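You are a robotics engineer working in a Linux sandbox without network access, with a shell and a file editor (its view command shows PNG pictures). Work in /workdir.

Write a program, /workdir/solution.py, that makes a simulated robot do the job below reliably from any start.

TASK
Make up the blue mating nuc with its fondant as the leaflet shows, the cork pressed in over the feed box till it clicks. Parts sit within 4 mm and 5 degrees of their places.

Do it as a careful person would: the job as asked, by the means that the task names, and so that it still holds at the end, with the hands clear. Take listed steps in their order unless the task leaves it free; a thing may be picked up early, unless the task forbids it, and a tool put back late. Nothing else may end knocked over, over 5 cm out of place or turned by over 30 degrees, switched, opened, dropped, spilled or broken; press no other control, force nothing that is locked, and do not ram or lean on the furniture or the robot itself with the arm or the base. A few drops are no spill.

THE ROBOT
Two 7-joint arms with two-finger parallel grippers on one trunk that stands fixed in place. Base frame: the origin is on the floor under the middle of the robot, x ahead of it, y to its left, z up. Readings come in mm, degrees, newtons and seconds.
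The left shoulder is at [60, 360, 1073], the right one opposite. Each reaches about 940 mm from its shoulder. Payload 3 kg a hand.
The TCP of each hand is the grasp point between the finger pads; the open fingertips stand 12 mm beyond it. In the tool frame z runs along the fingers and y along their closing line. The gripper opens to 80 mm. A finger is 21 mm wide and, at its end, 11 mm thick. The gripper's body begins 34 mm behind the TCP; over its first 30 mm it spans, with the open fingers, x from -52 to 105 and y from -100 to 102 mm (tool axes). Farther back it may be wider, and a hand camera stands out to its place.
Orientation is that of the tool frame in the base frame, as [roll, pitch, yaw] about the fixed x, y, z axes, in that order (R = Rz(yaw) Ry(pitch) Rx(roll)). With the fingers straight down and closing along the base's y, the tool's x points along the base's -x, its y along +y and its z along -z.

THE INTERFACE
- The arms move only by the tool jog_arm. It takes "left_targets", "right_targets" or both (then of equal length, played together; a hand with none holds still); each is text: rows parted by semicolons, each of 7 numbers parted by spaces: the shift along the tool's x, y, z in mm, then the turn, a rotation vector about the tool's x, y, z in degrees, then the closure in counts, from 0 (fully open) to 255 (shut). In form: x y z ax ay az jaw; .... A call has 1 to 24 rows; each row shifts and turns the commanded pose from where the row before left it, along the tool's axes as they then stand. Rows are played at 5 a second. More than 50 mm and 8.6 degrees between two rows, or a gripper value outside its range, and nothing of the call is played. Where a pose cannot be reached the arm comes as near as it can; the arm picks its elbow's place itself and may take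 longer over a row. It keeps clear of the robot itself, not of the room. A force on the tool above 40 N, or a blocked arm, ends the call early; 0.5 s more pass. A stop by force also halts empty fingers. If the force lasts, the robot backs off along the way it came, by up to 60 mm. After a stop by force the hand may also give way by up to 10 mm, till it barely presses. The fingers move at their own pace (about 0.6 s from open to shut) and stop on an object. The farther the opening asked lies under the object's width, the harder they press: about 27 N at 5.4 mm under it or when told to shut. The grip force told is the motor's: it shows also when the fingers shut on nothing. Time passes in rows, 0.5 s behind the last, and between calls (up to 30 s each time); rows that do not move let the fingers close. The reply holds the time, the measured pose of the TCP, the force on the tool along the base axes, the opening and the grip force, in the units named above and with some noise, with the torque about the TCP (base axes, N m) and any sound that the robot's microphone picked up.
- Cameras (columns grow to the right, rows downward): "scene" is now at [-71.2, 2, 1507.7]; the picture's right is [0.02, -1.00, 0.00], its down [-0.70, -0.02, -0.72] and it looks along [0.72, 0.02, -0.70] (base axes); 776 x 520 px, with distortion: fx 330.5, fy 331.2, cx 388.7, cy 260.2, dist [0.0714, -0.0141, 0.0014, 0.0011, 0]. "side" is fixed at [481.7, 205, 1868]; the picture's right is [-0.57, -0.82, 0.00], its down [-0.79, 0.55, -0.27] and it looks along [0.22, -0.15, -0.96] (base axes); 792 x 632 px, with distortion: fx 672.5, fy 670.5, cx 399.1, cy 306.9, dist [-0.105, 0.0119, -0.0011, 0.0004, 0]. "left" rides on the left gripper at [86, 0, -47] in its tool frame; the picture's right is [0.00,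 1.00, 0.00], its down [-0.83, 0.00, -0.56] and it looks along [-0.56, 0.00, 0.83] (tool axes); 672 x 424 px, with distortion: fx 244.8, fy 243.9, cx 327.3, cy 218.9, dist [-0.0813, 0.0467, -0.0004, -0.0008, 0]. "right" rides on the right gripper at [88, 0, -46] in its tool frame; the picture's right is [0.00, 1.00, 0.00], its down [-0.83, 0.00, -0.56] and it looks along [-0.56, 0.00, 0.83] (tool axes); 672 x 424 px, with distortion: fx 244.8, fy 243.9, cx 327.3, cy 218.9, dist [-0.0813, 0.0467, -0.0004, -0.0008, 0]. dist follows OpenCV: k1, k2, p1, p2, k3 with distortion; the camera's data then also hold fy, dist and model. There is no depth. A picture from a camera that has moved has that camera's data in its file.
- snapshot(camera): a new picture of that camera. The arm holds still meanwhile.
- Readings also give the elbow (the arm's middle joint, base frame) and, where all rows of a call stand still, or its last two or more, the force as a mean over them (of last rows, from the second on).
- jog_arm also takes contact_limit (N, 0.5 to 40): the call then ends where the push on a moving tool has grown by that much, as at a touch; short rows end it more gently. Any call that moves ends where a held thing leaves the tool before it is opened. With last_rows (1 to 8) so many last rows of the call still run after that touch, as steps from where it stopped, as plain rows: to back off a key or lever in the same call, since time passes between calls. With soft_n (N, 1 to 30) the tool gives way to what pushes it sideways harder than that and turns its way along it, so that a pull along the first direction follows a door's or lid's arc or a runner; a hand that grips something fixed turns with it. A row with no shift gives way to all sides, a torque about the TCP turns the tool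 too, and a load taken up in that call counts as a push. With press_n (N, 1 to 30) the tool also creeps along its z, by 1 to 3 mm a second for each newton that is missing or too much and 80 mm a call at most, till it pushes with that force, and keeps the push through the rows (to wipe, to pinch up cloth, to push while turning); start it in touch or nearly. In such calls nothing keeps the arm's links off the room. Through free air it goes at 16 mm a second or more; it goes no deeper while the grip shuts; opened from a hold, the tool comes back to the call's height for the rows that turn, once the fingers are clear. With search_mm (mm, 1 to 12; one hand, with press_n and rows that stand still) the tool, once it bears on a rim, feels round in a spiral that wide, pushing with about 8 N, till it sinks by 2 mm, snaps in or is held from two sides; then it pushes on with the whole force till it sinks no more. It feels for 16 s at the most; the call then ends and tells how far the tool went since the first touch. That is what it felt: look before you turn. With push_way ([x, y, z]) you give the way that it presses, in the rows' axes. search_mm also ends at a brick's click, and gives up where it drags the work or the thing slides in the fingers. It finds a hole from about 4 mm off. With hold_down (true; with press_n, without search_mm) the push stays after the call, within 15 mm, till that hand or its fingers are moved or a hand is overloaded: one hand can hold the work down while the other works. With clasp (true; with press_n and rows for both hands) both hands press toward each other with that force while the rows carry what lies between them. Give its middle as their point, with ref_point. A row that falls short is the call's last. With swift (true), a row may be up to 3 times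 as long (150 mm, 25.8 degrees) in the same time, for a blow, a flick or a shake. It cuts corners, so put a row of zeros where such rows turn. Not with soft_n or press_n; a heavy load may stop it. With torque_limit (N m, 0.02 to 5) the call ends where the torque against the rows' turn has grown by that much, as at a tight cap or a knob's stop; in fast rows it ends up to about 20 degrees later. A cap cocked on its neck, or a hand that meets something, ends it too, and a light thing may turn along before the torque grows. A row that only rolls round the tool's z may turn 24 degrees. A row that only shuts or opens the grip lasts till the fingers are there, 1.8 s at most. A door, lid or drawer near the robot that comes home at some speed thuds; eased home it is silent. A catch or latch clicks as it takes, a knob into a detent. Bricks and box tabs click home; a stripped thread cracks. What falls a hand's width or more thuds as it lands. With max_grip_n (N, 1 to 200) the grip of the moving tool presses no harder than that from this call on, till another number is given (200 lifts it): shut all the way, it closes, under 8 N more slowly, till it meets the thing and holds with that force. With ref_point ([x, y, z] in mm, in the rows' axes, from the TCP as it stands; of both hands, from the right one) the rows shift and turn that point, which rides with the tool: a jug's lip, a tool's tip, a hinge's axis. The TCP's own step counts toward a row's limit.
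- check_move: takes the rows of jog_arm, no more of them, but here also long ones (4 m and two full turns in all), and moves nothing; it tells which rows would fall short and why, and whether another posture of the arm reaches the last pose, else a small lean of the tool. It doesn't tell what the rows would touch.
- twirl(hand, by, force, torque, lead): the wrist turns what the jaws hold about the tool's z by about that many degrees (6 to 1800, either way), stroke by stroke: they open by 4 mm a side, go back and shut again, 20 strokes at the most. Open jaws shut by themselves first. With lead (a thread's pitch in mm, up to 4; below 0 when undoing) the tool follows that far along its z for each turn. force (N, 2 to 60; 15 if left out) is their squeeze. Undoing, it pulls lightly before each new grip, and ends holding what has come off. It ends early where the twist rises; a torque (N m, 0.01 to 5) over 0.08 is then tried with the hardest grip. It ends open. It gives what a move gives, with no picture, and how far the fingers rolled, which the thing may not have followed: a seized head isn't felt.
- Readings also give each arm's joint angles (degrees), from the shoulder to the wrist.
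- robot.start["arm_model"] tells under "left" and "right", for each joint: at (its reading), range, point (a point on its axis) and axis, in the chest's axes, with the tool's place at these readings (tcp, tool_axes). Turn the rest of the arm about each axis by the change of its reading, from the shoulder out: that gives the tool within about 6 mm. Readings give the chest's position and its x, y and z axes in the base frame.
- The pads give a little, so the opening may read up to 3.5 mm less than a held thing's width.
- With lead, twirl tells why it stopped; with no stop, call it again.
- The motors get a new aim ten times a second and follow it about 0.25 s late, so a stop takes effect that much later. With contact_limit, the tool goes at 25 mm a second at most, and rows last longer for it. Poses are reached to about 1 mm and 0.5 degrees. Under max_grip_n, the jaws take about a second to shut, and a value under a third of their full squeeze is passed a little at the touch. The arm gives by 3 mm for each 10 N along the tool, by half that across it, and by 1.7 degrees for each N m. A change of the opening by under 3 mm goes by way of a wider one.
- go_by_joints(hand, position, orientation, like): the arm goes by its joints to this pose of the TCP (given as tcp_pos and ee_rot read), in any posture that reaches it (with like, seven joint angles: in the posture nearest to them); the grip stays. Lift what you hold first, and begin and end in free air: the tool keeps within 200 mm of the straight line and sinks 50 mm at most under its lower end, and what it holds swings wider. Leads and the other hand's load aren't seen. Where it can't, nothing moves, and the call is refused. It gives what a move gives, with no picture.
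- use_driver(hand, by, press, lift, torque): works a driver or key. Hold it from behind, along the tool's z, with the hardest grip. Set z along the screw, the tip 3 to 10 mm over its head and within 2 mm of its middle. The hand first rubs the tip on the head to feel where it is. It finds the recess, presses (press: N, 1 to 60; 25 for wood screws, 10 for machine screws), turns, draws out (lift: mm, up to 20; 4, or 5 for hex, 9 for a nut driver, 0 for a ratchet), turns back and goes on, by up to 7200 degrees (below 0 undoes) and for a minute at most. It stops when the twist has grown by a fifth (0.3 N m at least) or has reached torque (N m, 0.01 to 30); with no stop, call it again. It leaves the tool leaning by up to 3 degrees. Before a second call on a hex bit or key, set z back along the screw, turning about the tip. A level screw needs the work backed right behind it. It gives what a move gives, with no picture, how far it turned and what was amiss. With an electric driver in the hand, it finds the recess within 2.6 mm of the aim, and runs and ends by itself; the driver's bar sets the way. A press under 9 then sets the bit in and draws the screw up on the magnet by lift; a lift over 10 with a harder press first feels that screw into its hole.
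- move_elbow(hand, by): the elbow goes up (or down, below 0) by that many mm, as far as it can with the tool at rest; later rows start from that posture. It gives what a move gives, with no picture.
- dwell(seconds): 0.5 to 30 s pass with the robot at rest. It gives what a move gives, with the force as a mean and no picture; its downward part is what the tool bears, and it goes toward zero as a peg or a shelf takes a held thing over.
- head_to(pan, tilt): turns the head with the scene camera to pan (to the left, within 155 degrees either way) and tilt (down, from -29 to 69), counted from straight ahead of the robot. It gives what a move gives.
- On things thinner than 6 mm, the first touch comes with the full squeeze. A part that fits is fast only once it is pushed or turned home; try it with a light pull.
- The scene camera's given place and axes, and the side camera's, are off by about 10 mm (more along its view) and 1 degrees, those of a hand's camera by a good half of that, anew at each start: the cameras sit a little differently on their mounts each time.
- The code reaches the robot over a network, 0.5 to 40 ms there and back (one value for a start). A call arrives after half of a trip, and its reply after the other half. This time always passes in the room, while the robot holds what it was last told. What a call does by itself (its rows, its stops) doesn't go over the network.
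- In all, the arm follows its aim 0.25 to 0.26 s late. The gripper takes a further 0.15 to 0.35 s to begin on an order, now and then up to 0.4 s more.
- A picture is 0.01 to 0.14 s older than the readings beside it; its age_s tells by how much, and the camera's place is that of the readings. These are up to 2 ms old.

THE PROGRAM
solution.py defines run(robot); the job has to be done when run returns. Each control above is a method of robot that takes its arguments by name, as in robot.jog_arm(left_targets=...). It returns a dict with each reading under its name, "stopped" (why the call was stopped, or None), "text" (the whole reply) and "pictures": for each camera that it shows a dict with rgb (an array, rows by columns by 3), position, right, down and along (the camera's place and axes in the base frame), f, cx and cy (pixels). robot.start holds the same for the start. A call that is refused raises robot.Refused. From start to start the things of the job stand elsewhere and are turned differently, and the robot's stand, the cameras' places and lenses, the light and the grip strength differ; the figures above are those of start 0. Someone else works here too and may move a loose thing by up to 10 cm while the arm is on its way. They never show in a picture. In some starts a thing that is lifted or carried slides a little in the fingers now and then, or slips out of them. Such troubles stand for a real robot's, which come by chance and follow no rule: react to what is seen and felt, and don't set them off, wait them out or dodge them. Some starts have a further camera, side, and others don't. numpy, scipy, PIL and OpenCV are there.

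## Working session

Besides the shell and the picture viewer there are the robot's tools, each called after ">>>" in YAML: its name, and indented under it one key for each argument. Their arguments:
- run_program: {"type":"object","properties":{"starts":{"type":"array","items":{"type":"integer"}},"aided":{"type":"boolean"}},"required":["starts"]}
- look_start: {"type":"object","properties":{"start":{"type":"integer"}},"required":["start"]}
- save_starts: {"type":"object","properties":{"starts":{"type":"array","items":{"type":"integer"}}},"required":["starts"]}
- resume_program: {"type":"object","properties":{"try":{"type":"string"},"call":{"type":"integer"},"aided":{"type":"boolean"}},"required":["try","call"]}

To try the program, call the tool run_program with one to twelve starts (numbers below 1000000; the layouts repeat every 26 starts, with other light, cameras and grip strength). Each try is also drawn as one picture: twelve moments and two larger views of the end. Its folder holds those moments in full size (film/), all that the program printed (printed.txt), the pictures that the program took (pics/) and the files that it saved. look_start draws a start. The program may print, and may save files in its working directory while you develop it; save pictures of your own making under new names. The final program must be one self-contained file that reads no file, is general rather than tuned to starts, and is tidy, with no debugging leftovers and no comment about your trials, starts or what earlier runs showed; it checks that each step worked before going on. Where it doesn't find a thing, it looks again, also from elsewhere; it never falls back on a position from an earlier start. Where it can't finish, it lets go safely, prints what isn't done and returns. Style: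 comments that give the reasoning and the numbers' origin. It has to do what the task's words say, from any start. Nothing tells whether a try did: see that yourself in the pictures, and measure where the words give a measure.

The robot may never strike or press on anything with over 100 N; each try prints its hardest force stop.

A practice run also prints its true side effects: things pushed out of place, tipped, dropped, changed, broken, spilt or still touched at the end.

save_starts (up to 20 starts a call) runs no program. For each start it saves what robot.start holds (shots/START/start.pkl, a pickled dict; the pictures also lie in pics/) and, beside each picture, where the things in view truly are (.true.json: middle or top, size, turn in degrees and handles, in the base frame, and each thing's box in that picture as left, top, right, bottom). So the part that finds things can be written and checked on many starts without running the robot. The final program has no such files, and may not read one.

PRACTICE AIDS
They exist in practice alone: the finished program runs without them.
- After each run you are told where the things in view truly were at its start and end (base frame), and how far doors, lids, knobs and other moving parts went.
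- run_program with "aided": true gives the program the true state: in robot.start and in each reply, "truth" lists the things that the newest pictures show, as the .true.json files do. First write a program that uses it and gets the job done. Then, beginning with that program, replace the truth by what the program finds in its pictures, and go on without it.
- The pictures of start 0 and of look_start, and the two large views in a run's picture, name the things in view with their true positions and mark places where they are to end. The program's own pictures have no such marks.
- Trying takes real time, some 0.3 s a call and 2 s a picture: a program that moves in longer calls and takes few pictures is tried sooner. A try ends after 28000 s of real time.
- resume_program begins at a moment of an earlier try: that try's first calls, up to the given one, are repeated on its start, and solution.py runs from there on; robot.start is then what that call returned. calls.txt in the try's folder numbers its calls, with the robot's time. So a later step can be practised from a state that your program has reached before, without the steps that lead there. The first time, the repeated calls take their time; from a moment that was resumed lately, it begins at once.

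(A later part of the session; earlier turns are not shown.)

```bash
cd /workdir && cat dev/p5_find.py
```

```text
# ---------------------------------------------------------------------------
# Finding the things
# ---------------------------------------------------------------------------
SEEN = 0.5  # the credit from which a thing counts as seen: half of its edges, where it shows its own colour


def berth_at(thing, pose, holder_pose):
    """The berth in which the thing stands if it and its holder have these poses, or None."""
    if holder_pose is not None:
        for berth in holder_pose @ np.array(thing.berths):
            if np.all(np.abs(apply(inverse(berth), pose[:3, 3])) < [20, 25, 5]) and abs(berth[:3, 0] @ pose[:3, 0]) > 0.95:
                return berth
    return None


def berth_of(thing, pose):
    return berth_at(thing, pose, thing.holder.pose) if thing.holder else None


def best_fit(kit, thing, views, poses, coarse=None):
    """The best of these rough poses once fitted, and its credit. coarse is a view to fit them to first."""
    riders = [rider for rider in kit.known if rider.rides_on(thing)]
    strangers = kit.around(thing, thing.holder, *riders, *(held for held in kit.things if held.holder is thing))

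    def clashes(pose, slack):
        return any(gap(pose, thing.shape.boxes, *other) < -slack for other in strangers)

    best = None, 0.0
    for pose in poses:
        # Two things cannot be in one place, give or take the error of a rough and of a fitted pose.
        if not clashes(pose, 8):
            others = kit.around(thing, *riders)
            others += [(pose @ inverse(thing.pose) @ rider.pose, rider.shape.boxes) for rider in riders]
            if (berth := berth_of(thing, pose)) is not None:
                pose = fit_in_berth(views, thing, berth, others)
            else:
                pose = fit_resting(views, thing, fit_resting([coarse], thing, pose, others) if coarse else pose, others)
            # The dark holders are hard to see, but each part that stands in one of their berths speaks for them.
            tenants = sum(berth_at(held, held.pose, pose) is not None for held in kit.known if held.holder is thing)
            # A plate or a frame does not stand by itself, so away from its holder it is likely a look-alike.
            homeless = berth is None and thing.holder in kit.known
            # So is anything farther from where the thing surely was than two of the helper's moves of 100 mm take it.
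            remote = thing.trusted is not None and norm(pose[:3, 3] - thing.trusted) > 220
            worth = credit(views, thing, pose, others) + 0.15 * tenants - 0.25 * (homeless or remote)
            if worth > best[1] and not clashes(pose, 3):
                best = pose, worth
    return best


def hints(kit, thing):
    """Where a thing may be, going by its holder or by what it holds."""
    if thing.holder and thing.holder.pose is not None:
        return [thing.holder.pose @ berth for berth in thing.berths]
    for held in kit.known:
        if held.holder is thing and not held.placed:
            # Before its holder is known, a plate may be placed 10 mm off across its slot, and a frame along its bar.
            doubt = np.eye(3)[0 if held.shape.thin else 1]
            return [upright(held.pose) @ shift(*off * doubt) @ inverse(berth) for off in (0, 8, -8) for berth in held.berths]
    return []


def find(kit, thing, views, last):
    """Look for a thing in the views: where it was last, where others suggest, then all over the bench."""
    best = None, 0.0
    for poses in ([] if last is None else [upright(last)], hints(kit, thing)):
        best = max(best, best_fit(kit, thing, views, poses), key=lambda fit: fit[1])
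        if best[1] > SEEN + 0.1:
            return best
    alike = [other for other in kit.known if other.colour == thing.colour and other is not thing]
    rest = shift(z=TABLE + (thing.berths[0][2, 3] if thing.berths else 0))
    for view in views:
        poses = proposals(view, view.without(view.tint(thing.colour), alike), thing, rest, 7)
        best = max(best, best_fit(kit, thing, views, poses, view), key=lambda fit: fit[1])
        if best[1] > 0.85:
            break
    return best


def in_place(kit, thing, views, trust=0.0):
    """Fit a thing afresh where it is believed to be; False if the views do not show it there.

    A shift of less than trust mm is put down to the views, and the thing keeps its pose.
    """
    others = kit.around(thing)
    pose = fit_resting(views, thing, thing.pose, others)
    worth = credit(views, thing, pose, others)
    log("  see", thing.name, six_of(inverse(thing.pose) @ pose)[[0, 1, 5]], round(worth, 2))  # dev
    if worth < SEEN - 0.1:
        return False
    if norm((pose - thing.pose)[:3, 3]) >= trust:
        kit.relocate(thing, pose)
    return True


def shifted(kit, thing, views):
    """Whether the thing fits better somewhere along its own sides, where most of its edges would still line up."""
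    others = kit.around(thing, thing.holder)
    for axis in np.argsort(np.abs(thing.pose[2, :3]))[:2]:  # the two that lie level
        pose = sweep(views, thing.shape, thing.pose, thing.pose, {axis: span(110, 2)}, 1.5, others)
        if norm((pose - thing.pose)[:3, 3]) > 6:
            fits = [fit_resting(views, thing, rough, others) for rough in (thing.pose, pose)]
            here, there = (credit(views, thing, fit, others) for fit in fits)
            log("  shifted?", thing.name, six_of(inverse(thing.pose) @ pose)[:3], round(here, 2), round(there, 2))  # dev
            if there > here + 0.05:
                return True
    return False


def gone(kit, thing, view):
    """Whether the view shows a good part of the thing's place, and bare bench there rather than its colour."""
    core = apply(thing.pose, thing.shape.core)
    core = core[view.sees(core, kit.around(thing))]
    own, bare = (view.values(view.tint(colour), core).sum() for colour in (thing.colour, GREY))
    return len(core) > len(thing.shape.core) / 2 and own < 0.4 * len(core) < bare


def top_shows(views, thing, pose, others):
    """Whether a plate's colour shows in the middle of its top 12 mm, which the nuc's finger notches leave bare."""
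    patch = np.array(list(itertools.product([0], span(10, 2.5), thing.shape.size[2] - np.arange(3, 12, 2))))
    shown = tints(views, thing.colour, apply(pose, patch), others)
    return shown.sum() > 0.2 * len(shown)  # the excluder has slits, and the slots lie in shade


def pose_near_seat(kit, thing, seat, play, views):
    """Where a part has come to rest that was let go over its seat, and the credit of that pose.

    If it went down, it lies level within play mm of the seat; caught on a rim it stands clearly higher.
    """
    others, fits = kit.around(thing), []
    if thing.shape.thin:
        # Seen edge-on, a plate tells next to nothing.
        views = [view for view in views if abs(apply(inverse(seat), view.pose[:3, 3])[0]) > 50] or views
    for rise in (0, 5) if thing.shape is CORK else (0, 11, 18, 26):
        level, reach = raised(seat, rise), 9 if rise else play
        swing = np.degrees(2 * play / norm(thing.shape.size[:2])) if thing.presses and not rise else 0
        ranges = {0: span(reach, 1.5), 1: span(reach, 1.5), 5: np.unique(np.linspace(-swing, swing, 9))}
        first = sweep(views, thing.shape, level, level, ranges, 1.2, others)
        sigma = [2, 2, 2.5, 3, 3, 2] if rise else [min(2, play / 2)] * 2 + [0.3, 0.3, 0.3, 2]
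        pose = refine(views, thing.shape, first, first @ shift(z=thing.shape.size[2]), sigma, others)
        if not rise and thing.shape.thin:
            # Down in its slot a plate shows little colour, while the empty slot has much the same edges.
            fits.append((pose, support(views, thing.shape, pose, others) * top_shows(views, thing, pose, others)))
        elif not rise or (pose - seat)[2, 3] > min(7, rise - 1):
            fits.append((pose, credit(views, thing, pose, others)))
    log("  fits", np.array([100 * fit[1] for fit in fits]).astype(int))  # dev
    # The other fits have more freedom, so they must do clearly better.
    return max(fits, key=lambda fit: fit[1] + 0.2 * (fit is fits[0]))


def pose_in_hand(kit, thing, tool_pose, grip, views):
    """How a part hangs in the fingers. Between flat pads it can only slide and swivel."""
    shape, others = thing.shape, kit.around(thing)
    guess, pads = tool_pose @ inverse(grip.hold), tool_pose @ shift(z=TIP - 8)
    slid = sweep(views, shape, guess, guess, {2: span(10.5, 1.5) - 7.5}, 1.2, others)
    if shape is CORK:
        # Its round edges tell too little for more than the slide downward.
        pose = refine(views, shape, guess, guess, [0.2, 0.2, 6, 0, 0, 0], others, first=slid)
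        log(" held", six_of(inverse(guess) @ pose), round(credit(views, thing, pose, others), 2))  # dev
        return pose
    # The pads lie flat on a plate while they hold 12 mm of it; on less, or on a narrow bar, they can rock.
    depth = shape.size[2] - apply(inverse(slid) @ tool_pose, [0, 0, TIP])[2]
    tilt = 0 if shape.thin and depth > 12 else 2
    wide = sweep(views, shape, guess, pads, {0: span(9, 3), 2: span(12, 3) + 6, 4: span(12, 2)}, 2.5, others)
    fits = []
    for first in (slid, wide):
        first = sweep(views, shape, first, pads, {0: span(2, 1), 2: span(2, 1), 3: span(tilt, 1), 4: span(2, 1)}, 1.2, others)
        pose = refine(views, shape, guess, pads, [6, 0.7, 6, tilt, 6, 0.3 + tilt / 3], others, first=first)
        fits.append((pose, credit(views, thing, pose, others)))
    # Sliding down is the likelier, so the freer fit must do clearly better.
    pose, worth = max(fits, key=lambda fit: fit[1] + 0.05 * (fit is fits[0]))
    log(" held", six_of(inverse(pads) @ pose @ inverse(guess) @ pads), round(worth, 2))  # dev
    return pose
```

```bash
cd /workdir && cat dev/p7_job.py | sed -n 1,360p
```

```text
# ---------------------------------------------------------------------------
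# The job
# ---------------------------------------------------------------------------
class Step:
    """A part and its seat in the frame of its host.

    mouths are the heights over the seat at which it enters an opening, and play is how far from
    the seat it can come to rest. It is let go over the point beside the seat that is given as entry,
    and the opened fingers leave by way of parting; both are in the axes of the seat.
    beneath are the steps of loose parts that this one will hide.
    """

    def __init__(self, thing, host, local, mouths, play=1.5, entry=(0, 0), parting=(0, 0), beneath=()):
        self.thing, self.host, self.local, self.mouths, self.play = thing, host, local, mouths, play
        self.aside, self.parting, self.beneath = shift(*entry), np.array(parting), beneath

    @property
    def seat(self):
        return self.host.pose @ self.local

    @property
    def entry(self):
        return self.seat @ self.aside

    @property
    def goal(self):
        """The seat, the way round that the part lies."""
        return self.thing.nearest_twin(self.seat, self.thing.pose)

    def miss(self):
        return self.thing.shape.apart(self.thing.pose, self.goal)

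    def within_sliding(self):
        """Whether the part lies level on its seat, or so near it that the fingertips can slide it there."""
        off = six_of(inverse(self.goal) @ self.thing.pose)
        level = abs(off[2]) < 3.5 and norm(off[3:5]) < 4
        return level and abs(off[5]) < 20 and norm(off[:2]) < (55 if self.thing.presses else 4)

    def fulfilled(self):
        """Whether the part sits within the 4 mm and 5 degrees that the task allows, less a margin for the cameras."""
        middle = shift(*self.thing.shape.middle)
        off = six_of(inverse(self.goal @ middle) @ self.thing.pose @ middle)
        return norm(off[:3]) < 3.6 and (norm(off[3:]) < 4.5 or self.thing.shape is CORK)


def parking(thing, local, **details):
    """The step that puts a plate or a frame into one of its berths."""
    return Step(thing, thing.holder, local, [thing.holder.shape.size[2] - local[2, 3]], **details)


class Job:
    def __init__(self, robot):
        self.rig, self.kit = Rig(robot), Kit()
        self.survey = []  # the latest pictures of the whole bench
        self.fresh = False  # whether nothing has been moved since they were taken
        self.shunned = set()  # grips that have failed
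        self.held = None  # the plan of the part that is in a hand
        self.doubts = {}  # what to report about parts that are in place but perhaps not quite right

    # -- Moving about --------------------------------------------------------
    def route(self, arm, goal, load):
        """The way to goal over the top of everything; load are the corners of a held thing in the tool frame."""
        way = [arm.aim, goal]
        if norm((arm.coordinates(arm.aim) - arm.coordinates(goal))[3:]) > 30:
            # Far out there is no reach to spare for turning the hand, so it turns nearer in.
            way[1:1] = [arm.drawn_in(end, 720) for end in way]
            # Leaning by over 52 degrees, it would sweep through poses that the wrist cannot take, so it turns while straight.
            if max(end[2, 2] for end in way) > -0.61:
                way[2:2] = [tool(end[:3, 3], arm.coordinates(end)[5]) for end in way[1:3]]
        # A load that is turned over on the way may hang lower there than at either end.
        hang = min((load @ pose[2, :3]).min(initial=0) for pose in arm.path(way, 45))
        return [raised(pose, max(0.0, self.kit.cruise - pose[2, 3] - min(hang, (HAND @ pose[2, :3]).min()))) for pose in way]

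    def travel(self, arm, goal, load=np.zeros((0, 3)), make_way=True):
        """Go to goal by that route, with the other arm out of the way, and check that the hand got there."""
        outline = np.vstack([HAND, load])
        # The forearms lead back to their own shoulders, so the arms are clear while the hands keep their order along y.
        mine = arm.sign * goal[1, 3] - np.linalg.norm((outline @ goal[:3, :3].T)[:, :2], axis=1).max()
        if make_way and mine < (arm.sign * apply(arm.other.pose, HAND)[:, 1]).max() + 50:
            self.stand_aside(arm.other)
        for _ in range(3):
            if norm((arm.aim - arm.pose)[:3, 3]) > 3:
                arm.aim = arm.pose  # each push leaves the two apart by what the arm gave
            if arm.twisted:
                arm.go(raised(self.route(arm, goal, load)[0], 70), rest=2)  # going by the joints, the hand may sink 50 mm
                arm.untwist()
            if not arm.go(*self.route(arm, goal, load), goal, rest=2):
                raise Trouble("the part slipped out" if len(load) and not arm.holding else "the arm was stopped")
            log("  at", arm.side, self.rig.last["time"], arm.coordinates(goal).round(), np.round(arm.reading("joint angles")))  # dev
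            arm.tidy_elbow()
            off = six_of(inverse(goal) @ arm.pose)
            if norm(off[:3]) < 10 and norm(off[3:]) < 4:
                return
            log("  short", off, arm.reading("joint angles"))  # dev
            # The shoulder may have run into its stop, from which it is freed close in.
            aloft = self.route(arm, goal, load)[0]
            arm.go(aloft, arm.drawn_in(aloft, 480), rest=2)
            arm.tidy_elbow()
        raise Trouble("the arm does not get there")

    def stand_aside(self, arm):
        self.travel(arm, tool([620, 660 * arm.sign, 1060], -90 * arm.sign), make_way=False)

    def look_from(self, arm, eye, yaw, lean):
        self.travel(arm, arm.eased(camera_at(np.array(eye, float), yaw, lean)))
        return arm.snapshot()

    def watch(self, arm, step):
        """Put the arm's camera beside the seat, low enough to see under the hand that works there."""
        seat = step.seat
        yaw = -90 * arm.sign + (heading(self.kit.nuc.pose) + 45) % 90 - 45  # square to the nuc, from the arm's own side
        back = -turn(z=yaw)[:3, 0]
        # The watching fingers reach 105 mm ahead of their camera; that leaves 85 between the hands.
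        eye = seat[:3, 3] + back * (190 + max(100, ((apply(arm.other.pose, HAND) - seat[:3, 3]) @ back).max()))
        eye[2] = max(seat[2, 3] + step.mouths[0] + step.thing.shape.size[2] + 45, self.kit.cruise + 60)
        self.travel(arm, arm.eased(camera_at(eye, yaw, -30)), make_way=False)

    # -- Taking stock --------------------------------------------------------
    def overview(self):
        """From 460 mm up, a picture in front of each shoulder shows all of the bench within reach."""
        return [self.look_from(arm, [700, 280 * arm.sign, TABLE + 460], 180, 34) for arm in self.rig.arms]

    def other_views(self):
        """Nearer pictures, from places that see past whatever hid a thing from the overview."""
        places = (600, 120, 25), (780, 400, 34), (600, 480, 25), (780, 100, 34)
        for (x, y, lean), arm in itertools.product(places, self.rig.arms):
            yield self.look_from(arm, [x, y * arm.sign, TABLE + 360], 180, lean)

    def views_round(self, arm, point):
        """Three pictures of a place from 300 mm over the bench, or 180 over a high place, each from another side."""
        over = shift(point[0], point[1], max(TABLE + 300, point[2] + 180))
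        # Beyond the shoulder's line the wrist does not turn so far, and the three sides turn outward with the arm.
        outward = max(0.0, np.degrees(np.arctan2(arm.sign * point[1] - 360, point[0] - 150))) * arm.sign
        self.stand_aside(arm.other)
        return [self.look_from(arm, apply(over @ turn(z=outward), eye), outward + yaw, lean)
                for eye, yaw, lean in (([40, 0, 0], 180, 25), ([0, 80 * arm.sign, 0], -90 * arm.sign, 0), ([-80, 0, 0], 0, 0))]

    def calibrate(self):
        """Find the nuc, and measure on it how the cameras sit."""
        nuc = self.kit.nuc
        self.survey = self.overview()
        for view in self.survey:
            view.camera.grey = view.bench_colour()
        for view in itertools.chain(self.survey, self.other_views()):
            # Before this the edges are a few pixels off, so a lower credit has to do.
            pose, worth = find(self.kit, nuc, [view], None)
            log("nuc", pose is not None and six_of(pose), round(worth, 2))  # dev
            if worth > 0.4:
                close = [view for arm in self.rig.arms for view in self.views_round(arm, pose[:3, 3])]
                pose = calibrate(close, NUC, pose)
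                # Its outline is the same end for end; only now do its notches and slots tell which end is which.
                pose = calibrate(close, NUC, max(pose, pose @ turn(z=180), key=lambda way: support(close, NUC, way)))
                log("cal", six_of(pose), [six_of(a.camera.error) for a in self.rig.arms], min(support([v], NUC, pose) for v in close))  # dev
                if min(support([view], NUC, pose) for view in close) > 0.7:
                    nuc.pose = pose
                    return
        raise Trouble("the nuc is not to be seen")

    def take_stock(self):
        """Find in the survey everything that is not yet built in."""
        kit = self.kit
        last = {thing: thing.pose for thing in kit.things if not thing.placed}
        for thing in kit.things[1:]:
            if not thing.placed:
                thing.pose = thing.base = None
        for thing, pose in last.items():
            if thing.astray is None and not self.seek(thing, self.survey, pose) and not thing.grips and pose is not None:
                thing.pose = pose  # hidden as it may be, it is still in the way
        if NUC.apart(kit.nuc.pose, last[kit.nuc]) < 3:
            kit.relocate(kit.nuc, last[kit.nuc])  # that is within the survey's error, and close views placed it better
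        self.fresh = True
        show("stock", self.survey, kit, kit.nuc)  # dev

    def resurvey(self):
        self.survey = self.overview()
        self.take_stock()

    def seek(self, thing, views, last=None):
        kit = self.kit
        pose, worth = find(kit, thing, views, last)
        log("  found", thing.name, pose is not None and six_of(pose)[[0, 1, 5]], round(worth, 2))  # dev
        if worth > SEEN:
            kit.relocate(thing, pose)
        for held in kit.known:
            if held.base is None and (berth := berth_of(held, held.pose)) is not None:
                held.base = held.holder
                if held is not thing:
                    held.pose = fit_in_berth(views, held, berth, kit.around(held))
        return worth > SEEN

    def search(self, *things):
        """Look from elsewhere for those of the things that the survey did not show."""
        views = self.other_views()
        while missing := [thing for thing in things if thing.pose is None]:
            if (view := next(views, None)) is None:
                raise Trouble(f"the {missing[0].name} is not to be seen")
            for thing in missing:
                self.seek(thing, [view])

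    def track_down(self, step):
        """Find a part that is astray: look from all round at the likeliest place, till close views bear it out."""
        kit, thing, views, looked = self.kit, step.thing, list(self.survey), []
        places = [thing.astray + way for way in ([0, 0, 0], [0, 170, 0], [0, -170, 0], [150, 0, 0])]

        def new(place):
            return all(norm((place - spot)[:2]) > 90 for spot in looked)

        for _ in range(5):
            at_seat = looked and norm((looked[-1] - step.seat[:3, 3])[:2]) < 150
            if at_seat:
                thing.pose = None
                in_place(kit, step.host, views[-3:], 4 if thing in kit.lids else 1)  # what falls on it may shift it
            thing.pose, worth = find_fallen(kit, thing, views)
            log("  fallen", thing.pose is not None and (apply(thing.pose, thing.shape.middle), thing.pose[2, :3] * 100), round(worth, 2))  # dev
            if at_seat:
                # A part that fell into its seat shows too little there for that search.
                pose, seated = pose_near_seat(kit, thing, step.entry, step.play, views[2:])
                if seated > max(worth, 0.4):
                    thing.pose, worth = pose, seated
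            if worth > 0.4:
                outline = apply(thing.pose, corners([thing.shape.bounds]))
                places.insert(0, np.r_[outline.mean(0)[:2], outline[:, 2].max()])
                if worth > SEEN - 0.05 and not new(places[0]):
                    show("fallen", views, kit, thing)  # dev
                    if step.within_sliding():
                        thing.base, thing.astray = step.host, None
                    return
            for place in itertools.islice(filter(new, places), 1):
                looked.append(place)
                views += self.views_round(self.rig.arms[int(place[1] < 0)], place)
        thing.pose = None
        raise Lost(f"the {thing.name} has fallen and is not to be seen")

    # -- Taking a part -------------------------------------------------------
    def stance(self, thing):
        """The pose in which a thing is gripped: the fingers straighten a plate that leans in its slot."""
        return upright(thing.pose) if thing.base is self.kit.block else thing.pose

    def planner(self, thing, start=None):
        """A planner for the thing as it lies, or as it would stand upright at start."""
        grips = thing.grips + (thing.spare_grips if start is None and thing.astray is not None else [])
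        start = self.stance(thing) if start is None else start
        return Planner(self.rig.arms, self.kit, thing, start, [grip for grip in grips if grip not in self.shunned])

    def confirm(self, thing, view):
        """Check in a close view that a thing and its neighbours are where they were, and note its exact pose."""
        kit = self.kit
        # The hand that takes a plate sees it edge-on, so there the block has to tell.
        anchor = kit.block if thing.base is kit.block else thing
        show("take", [view], kit, thing)  # dev
        # One view does not place a fallen part better than those from all round did.
        if not in_place(kit, anchor, [view], 0 if thing.astray is None else 3) or shifted(kit, anchor, [view]):
            if thing.astray is None and not thing.placed:
                self.seek(anchor, [view])  # a close view may tell more than the next survey
            raise Trouble(f"the {anchor.name} is not where it was")
        thing.trusted = thing.pose[:3, 3]
        for other in kit.known:
            near = other.base is None and norm((other.pose - thing.pose)[:2, 3]) < 300
            if near and not self.fresh and gone(kit, other, view):
                raise Trouble(f"the {other.name} is not where it was")

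    def approach(self, arm, thing, grip):
        """Bring the hand to 45 mm over a grip on the thing, looking from cruising height and from there."""
        def standoff():
            across = (self.stance(thing) @ grip.hold)[:3, 1]
            way = UP - across * across[2]  # along the faces that it pinches, which slant on a thing that leans
            return shift(*45 * way / norm(way)) @ self.stance(thing) @ grip.take

        self.travel(arm, raised(standoff(), max(5, self.kit.cruise - thing.pose[2, 3] - 45)))
        self.confirm(thing, arm.snapshot())
        # The plan took the elbow to be up; hanging sideways, it brings the forearm down on what stands between.
        if not forearm_free(arm, self.stance(thing) @ grip.take, self.kit.around(thing), 20, arm.elbow):
            arm.raise_elbow()
            if not forearm_free(arm, self.stance(thing) @ grip.take, self.kit.around(thing), 8, arm.elbow):
                raise Trouble("there is no room for the forearm")
        if not arm.go(standoff(), step=25, rest=2):
            raise Trouble("the arm was stopped")
        self.confirm(thing, arm.snapshot())
        self.fresh = False

    def grasp(self, plan, pose):
        """Feel in from close by and shut the fingers on a thing that has that pose."""
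        arm, goal = plan.arm, pose @ plan.grip.take
        if arm.shift_to(goal, step=5, contact_limit=5):
            arm.settle(goal)
        elif (goal - arm.pose)[:3, 3] @ goal[:3, 2] > 3:
            raise Trouble("the fingers met something")
        arm.set_opening(0)
        log(" grip", arm.width, plan.grip.width, arm.reading("grasp_force"), arm.reading("ft_force"))  # dev
        # The pads give by up to 3.5 mm; a grip that has yet to swing in line reads wider.
        if not arm.holding or not -4 < arm.width - plan.grip.width < 5:
            raise Trouble("the fingers missed it")

    def take(self, plan):
        thing, arm = plan.thing, plan.arm
        log(" plan", arm.side, arm.coordinates(self.stance(thing) @ plan.grip.take), "open", plan.opening, "price", round(plan.price, 1))  # dev
        arm.opening = plan.opening
        self.shunned.add(plan.grip)
        self.approach(arm, thing, plan.grip)
        plan.origin = self.stance(thing)
        self.grasp(plan, plan.origin)
        self.held, thing.pose, thing.base = plan, None, None
        if not (arm.go(raised(arm.aim, 30), step=10) and arm.holding):
            raise Trouble("it did not come up")
        self.shunned.discard(plan.grip)

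    def hand_over(self, giver, pose, step):
        """Pick a part up as it lies and hold it out to the other hand, which takes it by its top. Gives that hand's plan."""
        kit, thing, arm = self.kit, giver.thing, giver.arm.other
        places = list(itertools.islice(free_places(kit, thing, thing.pose, self.survey), 40)) or [upright(thing.pose)]
        self.take(giver)
        self.stand_aside(arm)
        self.carry(giver, pose)
        for measured in (False, True):
            if not (taker := plan_taking_over(kit, giver, pose, step.entry)):
                raise Trouble(f"the other hand does not get at the {thing.name}")
            arm.opening = taker.opening
            log(" taker", arm.side, arm.coordinates(pose @ taker.grip.take), "price", round(taker.price, 1))  # dev
            self.travel(arm, pose @ taker.grip.take @ shift(z=-150), make_way=False)
            if not giver.arm.holding:
                raise Trouble("the part slipped out")
            if not measured:
                views = [giver.arm.snapshot(), arm.snapshot()]
                pose = pose_in_hand(kit, thing, giver.arm.pose, giver.grip, views)
                giver.grip = Grip(giver.grip.take, inverse(pose) @ giver.arm.pose, giver.grip.width, 0)
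                thing.pose = pose; show("pass", views, kit, thing); thing.pose = None  # dev
        try:
            arm.go(pose @ taker.grip.take @ shift(z=-35), step=25, rest=2)
            self.grasp(taker, pose)
            taker.origin = min(places, key=lambda place: arm.strain(place @ taker.grip.hold))
            self.held, arm = taker, giver.arm
        finally:
            # Whichever hand is not to keep it lets go and draws straight back.
            arm.set_opening(min(80, arm.width + RELEASE))
            arm.go(arm.aim @ shift(z=-160), step=25, rest=2)
        return taker

    def slide(self, thing, goal, arm, press):
        """Drag a thing to goal with the fingertips pressed on it: the rubber holds it better than its floor does."""
        log(" slide", arm.side, six_of(inverse(thing.pose) @ goal)[[0, 1, 5]], arm.coordinates(thing.pose @ press.take))  # dev
        arm.opening = press.width
        if thing.placed:
            self.travel(arm, raised(thing.pose @ press.take, 30))
        else:
            self.approach(arm, thing, press)  # out on the bench, someone may have moved it
        touch = thing.pose @ press.take
        arm.settle(raised(touch, 12))
        if arm.go(raised(arm.aim, -18), step=1.5, contact_limit=2):
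            raise Trouble(f"the {thing.name} is not where it was")
        # The bench holds nearly as well as the rubber, which creeps there unless it presses hard and moves briskly.
        force, pace = (7, 1.3) if thing.placed else (14, 12)
        push = {"press_n": force, "push_way": list(-arm.aim[2, :3])}
        arm.go(rest=4, **push)
        end = upright(goal) @ inverse(upright(thing.pose)) @ arm.aim
        end[2, 3] = arm.aim[2, 3]
        arm.go(end, step=pace, rest=3, **push)
        arm.go(raised(arm.aim, 8), step=4, rest=0)
        arm.go(raised(arm.aim, 60), step=20, rest=2)
        self.kit.relocate(thing, goal)
        thing.trusted, self.fresh = goal[:3, 3], False
```

```bash
cd /workdir && cat dev/p7_job.py | sed -n 360,710p
```

```text
        thing.trusted, self.fresh = goal[:3, 3], False

    def draw_nearer(self, step, price):
        """Slide a lid that has that price to a place where it is easy to take, or at least easier. False if there is none.

        If it is out of reach and no single slide cures that, a short one toward the robot makes a start.
        """
        kit, thing = self.kit, step.thing
        others, angles = kit.around(thing), (180, 155, 205, 130, 230, 105, 255, 80, 280)
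        slides = list(itertools.product((9, price - 4), range(30, 160, 20), angles))
        if price == np.inf:
            slides += [(None, 30, angle) for angle in angles[:5]]
        for limit, length, angle in slides:
            way = turn(z=angle)[:3, 0]
            poses = [shift(*way * part) @ thing.pose for part in range(10, length + 1, 10)]
            # It may start close to a neighbour, but not come closer.
            margin = min(10, room(thing.pose, thing.shape.boxes, others))
            if all(room(pose, thing.shape.boxes, others) > margin for pose in poses):
                helps = limit is None or self.planner(thing, poses[-1]).to(step.entry, limit)
                if helps and (means := plan_slide(self.rig.arms, kit, thing, poses[-1])):
                    self.slide(thing, poses[-1], *means)
                    return True
        return False

    def relay(self, step, price):
        """Set a part that has that price down on the way, if both legs are clearly easier. False if there is no such place."""
        thing, planner = step.thing, self.planner(step.thing)
        if thing.holder or planner.prices.min() == np.inf:
            return False
        for place in itertools.islice(free_places(self.kit, thing, thing.pose, self.survey), 60):
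            if (plan := planner.to(place, min(25, price - 6), DROP)) and self.planner(thing, place).to(step.entry, 12):
                log(" relay", six_of(place))  # dev
                self.take(plan)
                self.set_down(plan, place @ plan.twin)
                return True
        return False

    def free_vent(self):
        """The tall excluder keeps the hand from the vent beside it, so it moves over to the block's far slot.

        There its top has 7 mm of play, and the hand needs that too: the parting finger tips it outward.
        """
        kit = self.kit
        far = max(kit.excluder.berths, key=lambda berth: norm((kit.block.pose @ berth - kit.vent.pose)[:3, 3]))
        self.accomplish(parking(kit.excluder, far, parting=(np.sign(far[0, 3]) * 8, 0)))

    # -- Putting it down -----------------------------------------------------
    def carry(self, plan, pose):
        self.travel(plan.arm, pose @ inverse(plan.hold), apply(plan.hold, corners([plan.thing.shape.bounds])))

    def let_go(self, plan, pose, parting=(0, 0, 0)):
        arm = plan.arm
        arm.set_opening(plan.grip.width + RELEASE)
        self.held, plan.thing.pose, plan.thing.trusted = None, pose, pose[:3, 3]
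        if pose[2, 2] > 0.995:
            plan.thing.astray = None
        if any(parting):
            arm.go(shift(*parting) @ arm.aim, step=2, rest=3)
        arm.go(raised(arm.aim, 60), step=20, rest=2)

    def fall(self, plan, pose):
        """How far over that pose the held thing has to be let go, for the opening hand to have room."""
        return headroom(pose @ inverse(plan.hold), hand_boxes(plan.grip.width + RELEASE), self.kit.around())

    def set_down(self, plan, pose):
        """Lower a held thing to pose or till it touches, and leave it there."""
        self.carry(plan, raised(pose, 25))
        plan.arm.shift_to(raised(pose @ inverse(plan.hold), self.fall(plan, pose) or -1), step=3, contact_limit=3)
        self.let_go(plan, pose)

    def put_back(self, plan):
        """Return a held part to where it came from, else to a free place, else to whatever lies under the hand."""
        arm = plan.arm
        if (berth := berth_of(plan.thing, plan.origin)) is not None:
            plan.twin = inverse(berth) @ plan.thing.nearest_twin(berth, plan.origin)
            with contextlib.suppress(Trouble):
                self.insert(plan, parking(plan.thing, inverse(plan.thing.holder.pose) @ berth))
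        # Hanging in line with the pads, it may not reach as far as the hand did when it rolled to take it.
        places = itertools.chain([plan.origin], free_places(self.kit, plan.thing, plan.origin, self.survey))
        reached = (place for place in places if self.fall(plan, place) < DROP
                   and carrying_strain(self.kit, plan.thing, arm, place, inverse(plan.hold)) < np.inf)
        for _ in range(3):
            if self.held and arm.holding and (place := next(reached, None)) is not None:
                with contextlib.suppress(Trouble):
                    self.set_down(plan, place)
        if self.held and arm.holding:
            arm.go(raised(arm.aim, TABLE - arm.aim[2, 3]), step=3, contact_limit=3)

    def free_hands(self):
        if self.held and self.held.arm.holding:
            self.put_back(self.held)
        if self.held:
            self.held.thing.lose(self.held.arm.pose[:3, 3])
            self.held = None
        for arm in self.rig.arms:
            if arm.opening == 0:
                arm.set_opening(min(80, arm.width + RELEASE))

    def measure(self, plan, step):
        """See with both cameras where the host stands and how the part hangs in the fingers."""
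        kit, arm, thing = self.kit, plan.arm, step.thing
        views = [arm.snapshot(), arm.other.snapshot()]
        thing.pose = pose_in_hand(kit, thing, arm.pose, plan.grip, views)
        plan.hold = inverse(arm.pose) @ thing.pose
        # Cover and roof hide the rim, which is what places the nuc best.
        found = in_place(kit, step.host, views, 4 if thing in kit.lids else 0)
        show("hold", views, kit, thing)  # dev
        thing.pose = None
        if not found:
            raise Trouble(f"the {step.host.name} is not where it was")

    def lower(self, plan, step, offset):
        """Ease the part into its seat, as far as the fingers have room. False if it caught on a rim."""
        arm, foot = plan.arm, plan.hold[:3, 3]
        aim = step.entry @ shift(*offset) @ plan.twin
        seated, last = aim @ inverse(plan.hold), self.fall(plan, aim)
        # A part that has slid in the fingers touches down early. Well under the last rim, that is taken for its floor.
        low_enough = seated[2, 3] + last + (np.clip(step.mouths[-1] - 4, 3, 12) if step.mouths[-1] else 12)
        for mouth in step.mouths:
            # It stops 3 mm over each opening that it enters or is let fall into, to line up.
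            over = max(mouth + 3, last)
            if not arm.shift_to(raised(seated, over), foot, step=5, contact_limit=10):
                return arm.pose[2, 3] < low_enough
            arm.settle(raised(seated, over), foot, (0.45, 0.7, 1.2), step.seat[:3, :3])
            if over > last and not arm.go(raised(arm.aim, max(-7, last - over)), step=1.5, contact_limit=4):
                return arm.pose[2, 3] < low_enough
        left = arm.pose[2, 3] - seated[2, 3] - last
        if left < 10 or arm.go(raised(arm.aim, 8 - left), step=5, contact_limit=12):
            left = arm.pose[2, 3] - seated[2, 3] - (last or -2)
            if left > 1:
                arm.go(raised(arm.aim, -left), step=1.5, contact_limit=3)
        log("  down", round(last, 1), apply(inverse(step.entry), (arm.pose @ plan.hold)[:3, 3]), arm.reading("ft_force"), arm.width)  # dev
        return arm.pose[2, 3] < low_enough

    def insert(self, plan, step):
        arm = plan.arm

        def over():
            return raised(step.entry @ plan.twin, step.mouths[0] + 20)

        self.carry(plan, over())
        self.watch(arm.other, step)
        # Should it catch although freshly measured, it is tried a little to each side.
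        for offset in ((0, 0), (0, 0), (0.8, 0), (-0.8, 0), (0, 1.2), (0, -1.2), (1.6, 0), (-1.6, 0)):
            if arm.holding:
                self.measure(plan, step)
            down = arm.holding and self.lower(plan, step, offset)
            if not arm.holding:
                raise Trouble("the part slipped out")
            if down:
                self.let_go(plan, step.entry @ plan.twin, step.seat[:3, :2] @ step.parting)
                return
            arm.shift_to(over() @ inverse(plan.hold), step=15, rest=2)
        raise Trouble("it does not go in")

    def press(self, step):
        """Push the cork home with the shut fingertips: with 15 N, or up to 30 N while no click has been heard."""
        arm = self.rig.nearest(step.seat)
        touch = tool(apply(step.seat, [0, 0, CORK.bounds[1, 2]]), arm.coordinates(arm.aim)[5]) @ shift(z=-TIP)
        arm.opening = 0
        self.travel(arm, raised(touch, 40))
        arm.settle(raised(touch, 10))
        arm.go(raised(arm.aim, -14), step=1.5, contact_limit=3)
        # The arm gives 3 mm for each 10 N, so each step adds about 5 N.
        while arm.reading("ft_force")[2] < (15 if self.rig.latched else 30) and arm.aim[2, 3] > touch[2, 3] - 18:
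            if not arm.go(raised(arm.aim, -2), rest=2):
                break
        log("  pressed", round(arm.pose[2, 3] - touch[2, 3], 1), arm.reading("ft_force"), self.rig.latched)  # dev
        proud = arm.pose[2, 3] - touch[2, 3] > 2
        arm.go(raised(touch, 60), step=20, rest=2)
        arm.set_opening(40)
        if proud and not self.rig.latched:
            step.thing.lose(touch[:3, 3])  # it may be the wrong way up
            raise Trouble("the cork does not go home")
        self.watch(arm.other, step)

    # -- Checking ------------------------------------------------------------
    def inspect(self, step):
        """See where the part has come to rest: by the hand over it and the watching one, else from all round."""
        kit, thing, worth = self.kit, step.thing, 0.0
        arm = self.rig.nearest(thing.pose)
        if norm((arm.pose - thing.pose)[:3, 3]) < 260:
            views = [arm.snapshot(), arm.other.snapshot()]
            pose, worth = pose_near_seat(kit, thing, upright(thing.pose), step.play, views)
        if worth < 0.35:
            log("  unsure", round(worth, 2))  # dev
            views = self.views_round(arm, thing.pose[:3, 3])
            pose, worth = pose_near_seat(kit, thing, upright(thing.pose), step.play, views)
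        thing.pose, thing.base = pose, step.host if pose[2, 3] < step.seat[2, 3] + 4 else None
        log(" placed", six_of(inverse(step.goal @ shift(*thing.shape.middle)) @ pose @ shift(*thing.shape.middle)), round(worth, 2))  # dev
        show("done", views, kit, thing)  # dev
        # No rim guides the cover, so it could lie anywhere along the nuc.
        if worth < 0.3 or (thing is kit.cover and shifted(kit, thing, views)):
            thing.lose(pose[:3, 3])
            raise Trouble(f"the {thing.name} is not to be seen at its seat")

    def draw_straight(self, step):
        """Pinch the cover's rim and draw it to its place, without lifting it. Gives the arm, or None if neither gets at it."""
        if not (plan := self.planner(step.thing).to(step.goal)):
            return None
        arm = plan.arm
        arm.opening = plan.opening
        self.approach(arm, step.thing, plan.grip)
        self.grasp(plan, step.thing.pose)
        arm.shift_to(step.goal @ plan.grip.take, step=2, rest=2)
        arm.settle(step.goal @ plan.grip.take)
        self.kit.relocate(step.thing, step.goal)
        self.let_go(plan, step.thing.pose)
        return arm

    def push_straight(self, step):
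        """Slide a fondant block to its place by its top, where alone there is room. Gives the arm, or None."""
        arm, press = plan_slide(self.rig.arms, self.kit, step.thing, step.goal) or (None, None)
        if arm:
            self.slide(step.thing, step.goal, arm, press)
        return arm

    def align(self, step):
        """Move a part that lies loose on its seat till its corners are within 2 mm of their places."""
        straighten = self.draw_straight if step.thing is self.kit.cover else self.push_straight
        for tries in range(4):
            if step.miss() < (2 if tries < 2 else 3) or not (arm := straighten(step)):
                break
            self.watch(arm.other, step)
            self.inspect(step)

    # -- The steps -----------------------------------------------------------
    def bring(self, step):
        """Take the part to its seat; False if it was only moved to where that will be easier."""
        kit, thing = self.kit, step.thing
        self.search(thing)
        planner = self.planner(thing)
        plan = planner.to(step.entry, 60)
        if not plan and thing is kit.vent and thing.base is kit.excluder.base is kit.block:
            self.free_vent()
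            plan = self.planner(thing).to(step.entry)
        price = plan.price if plan else np.inf
        on_bench = abs(thing.pose[2, 3] - TABLE) < 3 and thing.pose[2, 2] > 0.995
        if price > 13 and thing in kit.lids and on_bench and planner.prices.min() > 8 and self.draw_nearer(step, price):
            return False
        if price > 14 and thing.astray is not None and (handover := plan_handover(kit, planner, step.entry)):
            plan = self.hand_over(*handover, step)
        elif price > 20 and self.relay(step, price):
            return False
        elif plan:
            self.take(plan)
        else:
            self.shunned.clear()  # they deserve another try if there is nothing else
            raise Trouble(f"no hand gets at the {thing.name}")
        if thing is kit.cork:
            self.rig.latched = False  # any click before this came from something else
        self.insert(plan, step)
        return True

    def attempt(self, step):
        thing = step.thing
        self.search(step.host)
        if thing.astray is not None:
            self.track_down(step)
        elif thing is self.kit.cork and thing.placed:
            thing.pose = step.seat  # it has gone wherever the cover went
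        if not (thing.placed or self.bring(step)):
            self.resurvey()
            return False
        self.inspect(step)
        if thing.base is step.host and step.play > 3:
            self.align(step)
        if thing is self.kit.cork and thing.placed and not self.rig.latched:
            self.press(step)
            self.inspect(step)
        return thing.base is step.host

    def accomplish(self, step):
        """Try till the part sits. After any trouble the hands are emptied and the whole bench is looked over again."""
        thing, troubles, troubled, last = step.thing, [], False, step.seat
        for tries in range(10):
            last = last if thing.pose is None else thing.pose
            try:
                if troubled:
                    self.free_hands()
                    if len(troubles) >= 3 and not thing.placed and thing.astray is None:
                        # It may have been knocked over, and be missed or only seem to stand.
                        thing.lose(last[:3, 3] if thing.trusted is None else thing.trusted)
                    self.resurvey()
                    troubled = False
                if tries and thing.pose is not None and thing.astray is None and not thing.placed:
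                    for earlier in step.beneath:  # whatever the last try did may have shifted them
                        self.accomplish(earlier)
                if self.attempt(step):
                    return
            except Trouble as trouble:
                log("TROUBLE", thing.name, trouble, "t", self.rig.last["time"])  # dev
                troubles.append(trouble)
                troubled = True
        raise Lost(troubles[-1] if troubled else f"the {thing.name} does not stay on its seat")

    def steps(self):
        """The leaflet's steps in their order."""
        kit, nuc = self.kit, self.kit.nuc
        yield Step(kit.gate, nuc, shift(GATE_X, 0, 8), [112])
        yield Step(kit.vent, nuc, shift(VENT_X, 0, 50), [70])
        yield Step(kit.excluder, nuc, shift(EXCLUDER_X, 0, FLOOR), [RIM - FLOOR])
        yield Step(kit.feed_box, nuc, shift(FEED_X, 0, FLOOR), [RIM - FLOOR])
        # Only in the middle of the feed box can the fingers follow a block down. The second has
        # to fall the last 35 mm beside the first and may jostle it, so that is looked at again.
        first = Step(kit.fondant[0], nuc, shift(FEED_X, 23.5, 16), [RIM - 16], 9, (0, -23.5))
        yield first
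        yield Step(kit.fondant[1], nuc, shift(FEED_X, -23.5, 16), [RIM - 16], 9, (0, -1))
        yield first
        for frame, x in zip(kit.frames, FRAME_XS[::-1]):
            yield Step(frame, nuc, shift(x, 0, 25), [95, 11])
        cover = Step(kit.cover, nuc, shift(z=RIM), [0], 9)
        # Nothing but friction holds the cover while the cork is pressed, so it is looked at again.
        closing = cover, Step(kit.cork, kit.cover, shift(HOLE_X, 0, 0), [5]), cover
        yield from closing
        yield Step(kit.roof, nuc, shift(z=111), [30, 9], 3, beneath=closing)

    def build(self):
        self.calibrate()
        self.take_stock()
        with contextlib.suppress(Trouble):  # what stays hidden may show once other parts are out of the way
            self.search(*self.kit.things)
        for step in itertools.islice(self.steps(), FIRST, None):
            log("STEP", step.thing.name, "t", self.rig.last["time"])  # dev
            self.accomplish(step)
            self.doubts.pop(step.thing, None)
            if step.thing.placed and not step.fulfilled():
                self.doubts[step.thing] = f"The {step.thing.name} may sit more than 4 mm or 5 degrees from its place."
            elif step.thing is self.kit.cork and not self.rig.latched:
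                self.doubts[step.thing] = "The cork was pressed in, but no click was heard."

    def run(self):
        try:
            self.build()
        except Exception as fault:  # whatever stops the work, a refused call included, the hands still have to be cleared
            print(f"Stopped: {fault}.")
            log(__import__("traceback").format_exc()[-900:])  # dev
        for tidy in (self.free_hands, *(functools.partial(self.stand_aside, arm) for arm in self.rig.arms)):
            with contextlib.suppress(Trouble, self.rig.robot.Refused):
                tidy()
        undone = [thing.name for thing in self.kit.things if thing.grips and not thing.placed]
        print(f"Not in place: {', '.join(undone)}." if undone else "The nuc is made up.", *self.doubts.values())


def run(robot):
    guarded(Job(robot).run)  # dev
```

```bash
cd /workdir && ls runs/053_start273/pics | grep png | tr '\n' ' '; echo; cat dev/lib.py; cat tmp/mont.py; ls runs/053_start273
```

```text
000_left.png 000_right.png 000_scene.png 000_side.png 004_left.png 008_right.png 012_left.png 015_left.png 017_left.png 021_right.png 024_right.png 026_right.png 030_left.png 034_right.png 037_left.png 039_right.png 042_left.png 044_right.png 047_left.png 051_right.png 055_left.png 058_left.png 065_left.png 066_right.png 076_left.png 077_right.png 081_left.png 083_left.png 091_left.png 092_right.png 108_left.png 109_right.png 113_right.png 115_right.png 122_right.png 123_left.png 132_right.png 133_left.png 137_left.png 139_left.png 147_left.png 148_right.png 153_left.png 154_right.png 164_left.png 165_right.png 168_right.png 171_right.png 173_left.png 175_right.png 179_right.png 181_right.png 189_right.png 190_left.png 198_right.png 199_left.png 201_right.png 203_right.png 212_right.png 213_left.png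 221_right.png 222_left.png 234_right.png 235_left.png 238_right.png 240_right.png 248_right.png 249_left.png 257_right.png 258_left.png 271_right.png 272_left.png 273_right.png 274_left.png 284_right.png 285_left.png 289_left.png 292_left.png 294_left.png 304_left.png 305_right.png 313_left.png 314_right.png 318_left.png 324_right.png 326_left.png 329_left.png 332_left.png 335_right.png 337_left.png 342_right.png 344_left.png 346_left.png 348_left.png 350_right.png 353_left.png 358_right.png 360_left.png 362_right.png 364_left.png 366_right.png 368_left.png 372_right.png 374_left.png 376_right.png 379_left.png 381_left.png 383_left.png 387_left.png 389_left.png 391_left.png 396_left.png 398_left.png 400_left.png 405_left.png 407_left.png 409_left.png 
# usage: v.py run_dir n [n...]  -> tmp/a.png with overlays
exec(open('dev/t_load.py').read())
for f in ['p1_geom','p2_parts','p3_vision','p4_robot','p5_find','p5b_fallen','p6_plan']: exec(open(f'dev/{f}.py').read())
def getv(run,n):
    D,P,k,*B=pickle.load(open((glob.glob(f'runs/{run}*/v{int(n):03d}_*.pkl')+glob.glob(f'runs/{run}*/v{int(n):02d}_*.pkl'))[0],'rb'));V=[]
    for d in D:
        v=View.__new__(View);v.__dict__.update(d);v.rgb=v.rgb.astype(np.float32);c=Camera();c.__dict__.update(d['camera']);v.camera=c;V.append(v)
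    kit=Kit()
    if int(run[:3])<=20: kit.things[10],kit.things[11]=kit.things[11],kit.things[10]
    for t,p in zip(kit.things,P): t.pose=p
    if B:
        for t,b in zip(kit.things,B[0]): t.base=None if b is None else kit.things[b]
    th=kit.things[k]
    if int(run[:3])<=20: kit.things[10],kit.things[11]=kit.things[11],kit.things[10]
    return V,kit,th
def overlay(v,kit,th,s=1):
    im=cv2.resize(np.clip(v.rgb*95/v.camera.grey,0,255).astype(np.uint8)[:,:,::-1],None,fx=s,fy=s,interpolation=cv2.INTER_CUBIC).copy()
    for t,col in ((kit.nuc,(0,255,255)),(th,(0,255,0))):
        if t.pose is None: continue
        idx=v.outline(t.shape,t.pose,kit.around(t))
        for u in v.project(apply(t.pose,t.shape.points[idx])): cv2.circle(im,tuple(np.round(((u+.5)*s-.5)*16).astype(int)),int(8*s**.5),col,-1,cv2.LINE_AA,4)
    return im
def crop(v,kit,th,s=5,w=60,dots=True):
    c=v.project(apply(th.pose,th.shape.middle)).astype(int)
    im=overlay(v,kit,th,s) if dots else cv2.resize(np.clip(v.rgb*95/v.camera.grey,0,255).astype(np.uint8)[:,:,::-1],None,fx=s,fy=s,interpolation=cv2.INTER_CUBIC)
    im=cv2.copyMakeBorder(im,w*s,w*s,w*s,w*s,0)
    return im[c[1]*s:(c[1]+2*w)*s,c[0]*s:(c[0]+2*w)*s]
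def montage(ims,n=3,path='tmp/a.png'):
    ims=list(ims)
    while len(ims)%n: ims.append(ims[0]*0)
    cv2.imwrite(path,np.vstack([np.hstack(ims[i:i+n]) for i in range(0,len(ims),n)]))
log=lambda *a: None
import sys,cv2,numpy as np,glob
items=sys.argv[2:]; cols=int(sys.argv[1]); ims=[]
for it in items:
    run,n=it.split(':'); f=glob.glob(f'/workdir/runs/{run}/pics/{n}_*.png')[0]
    a=cv2.imread(f); a=cv2.resize(a,(560,353),interpolation=cv2.INTER_AREA)
    cv2.putText(a,it,(4,16),0,0.55,(0,255,255),2); ims.append(a)
while len(ims)%cols: ims.append(ims[0]*0)
cv2.imwrite('/workdir/tmp/a.png',np.vstack([np.hstack(ims[i:i+cols]) for i in range(0,len(ims),cols)]))
calls.txt
film
film.png
pics
printed.txt
solution.py
```

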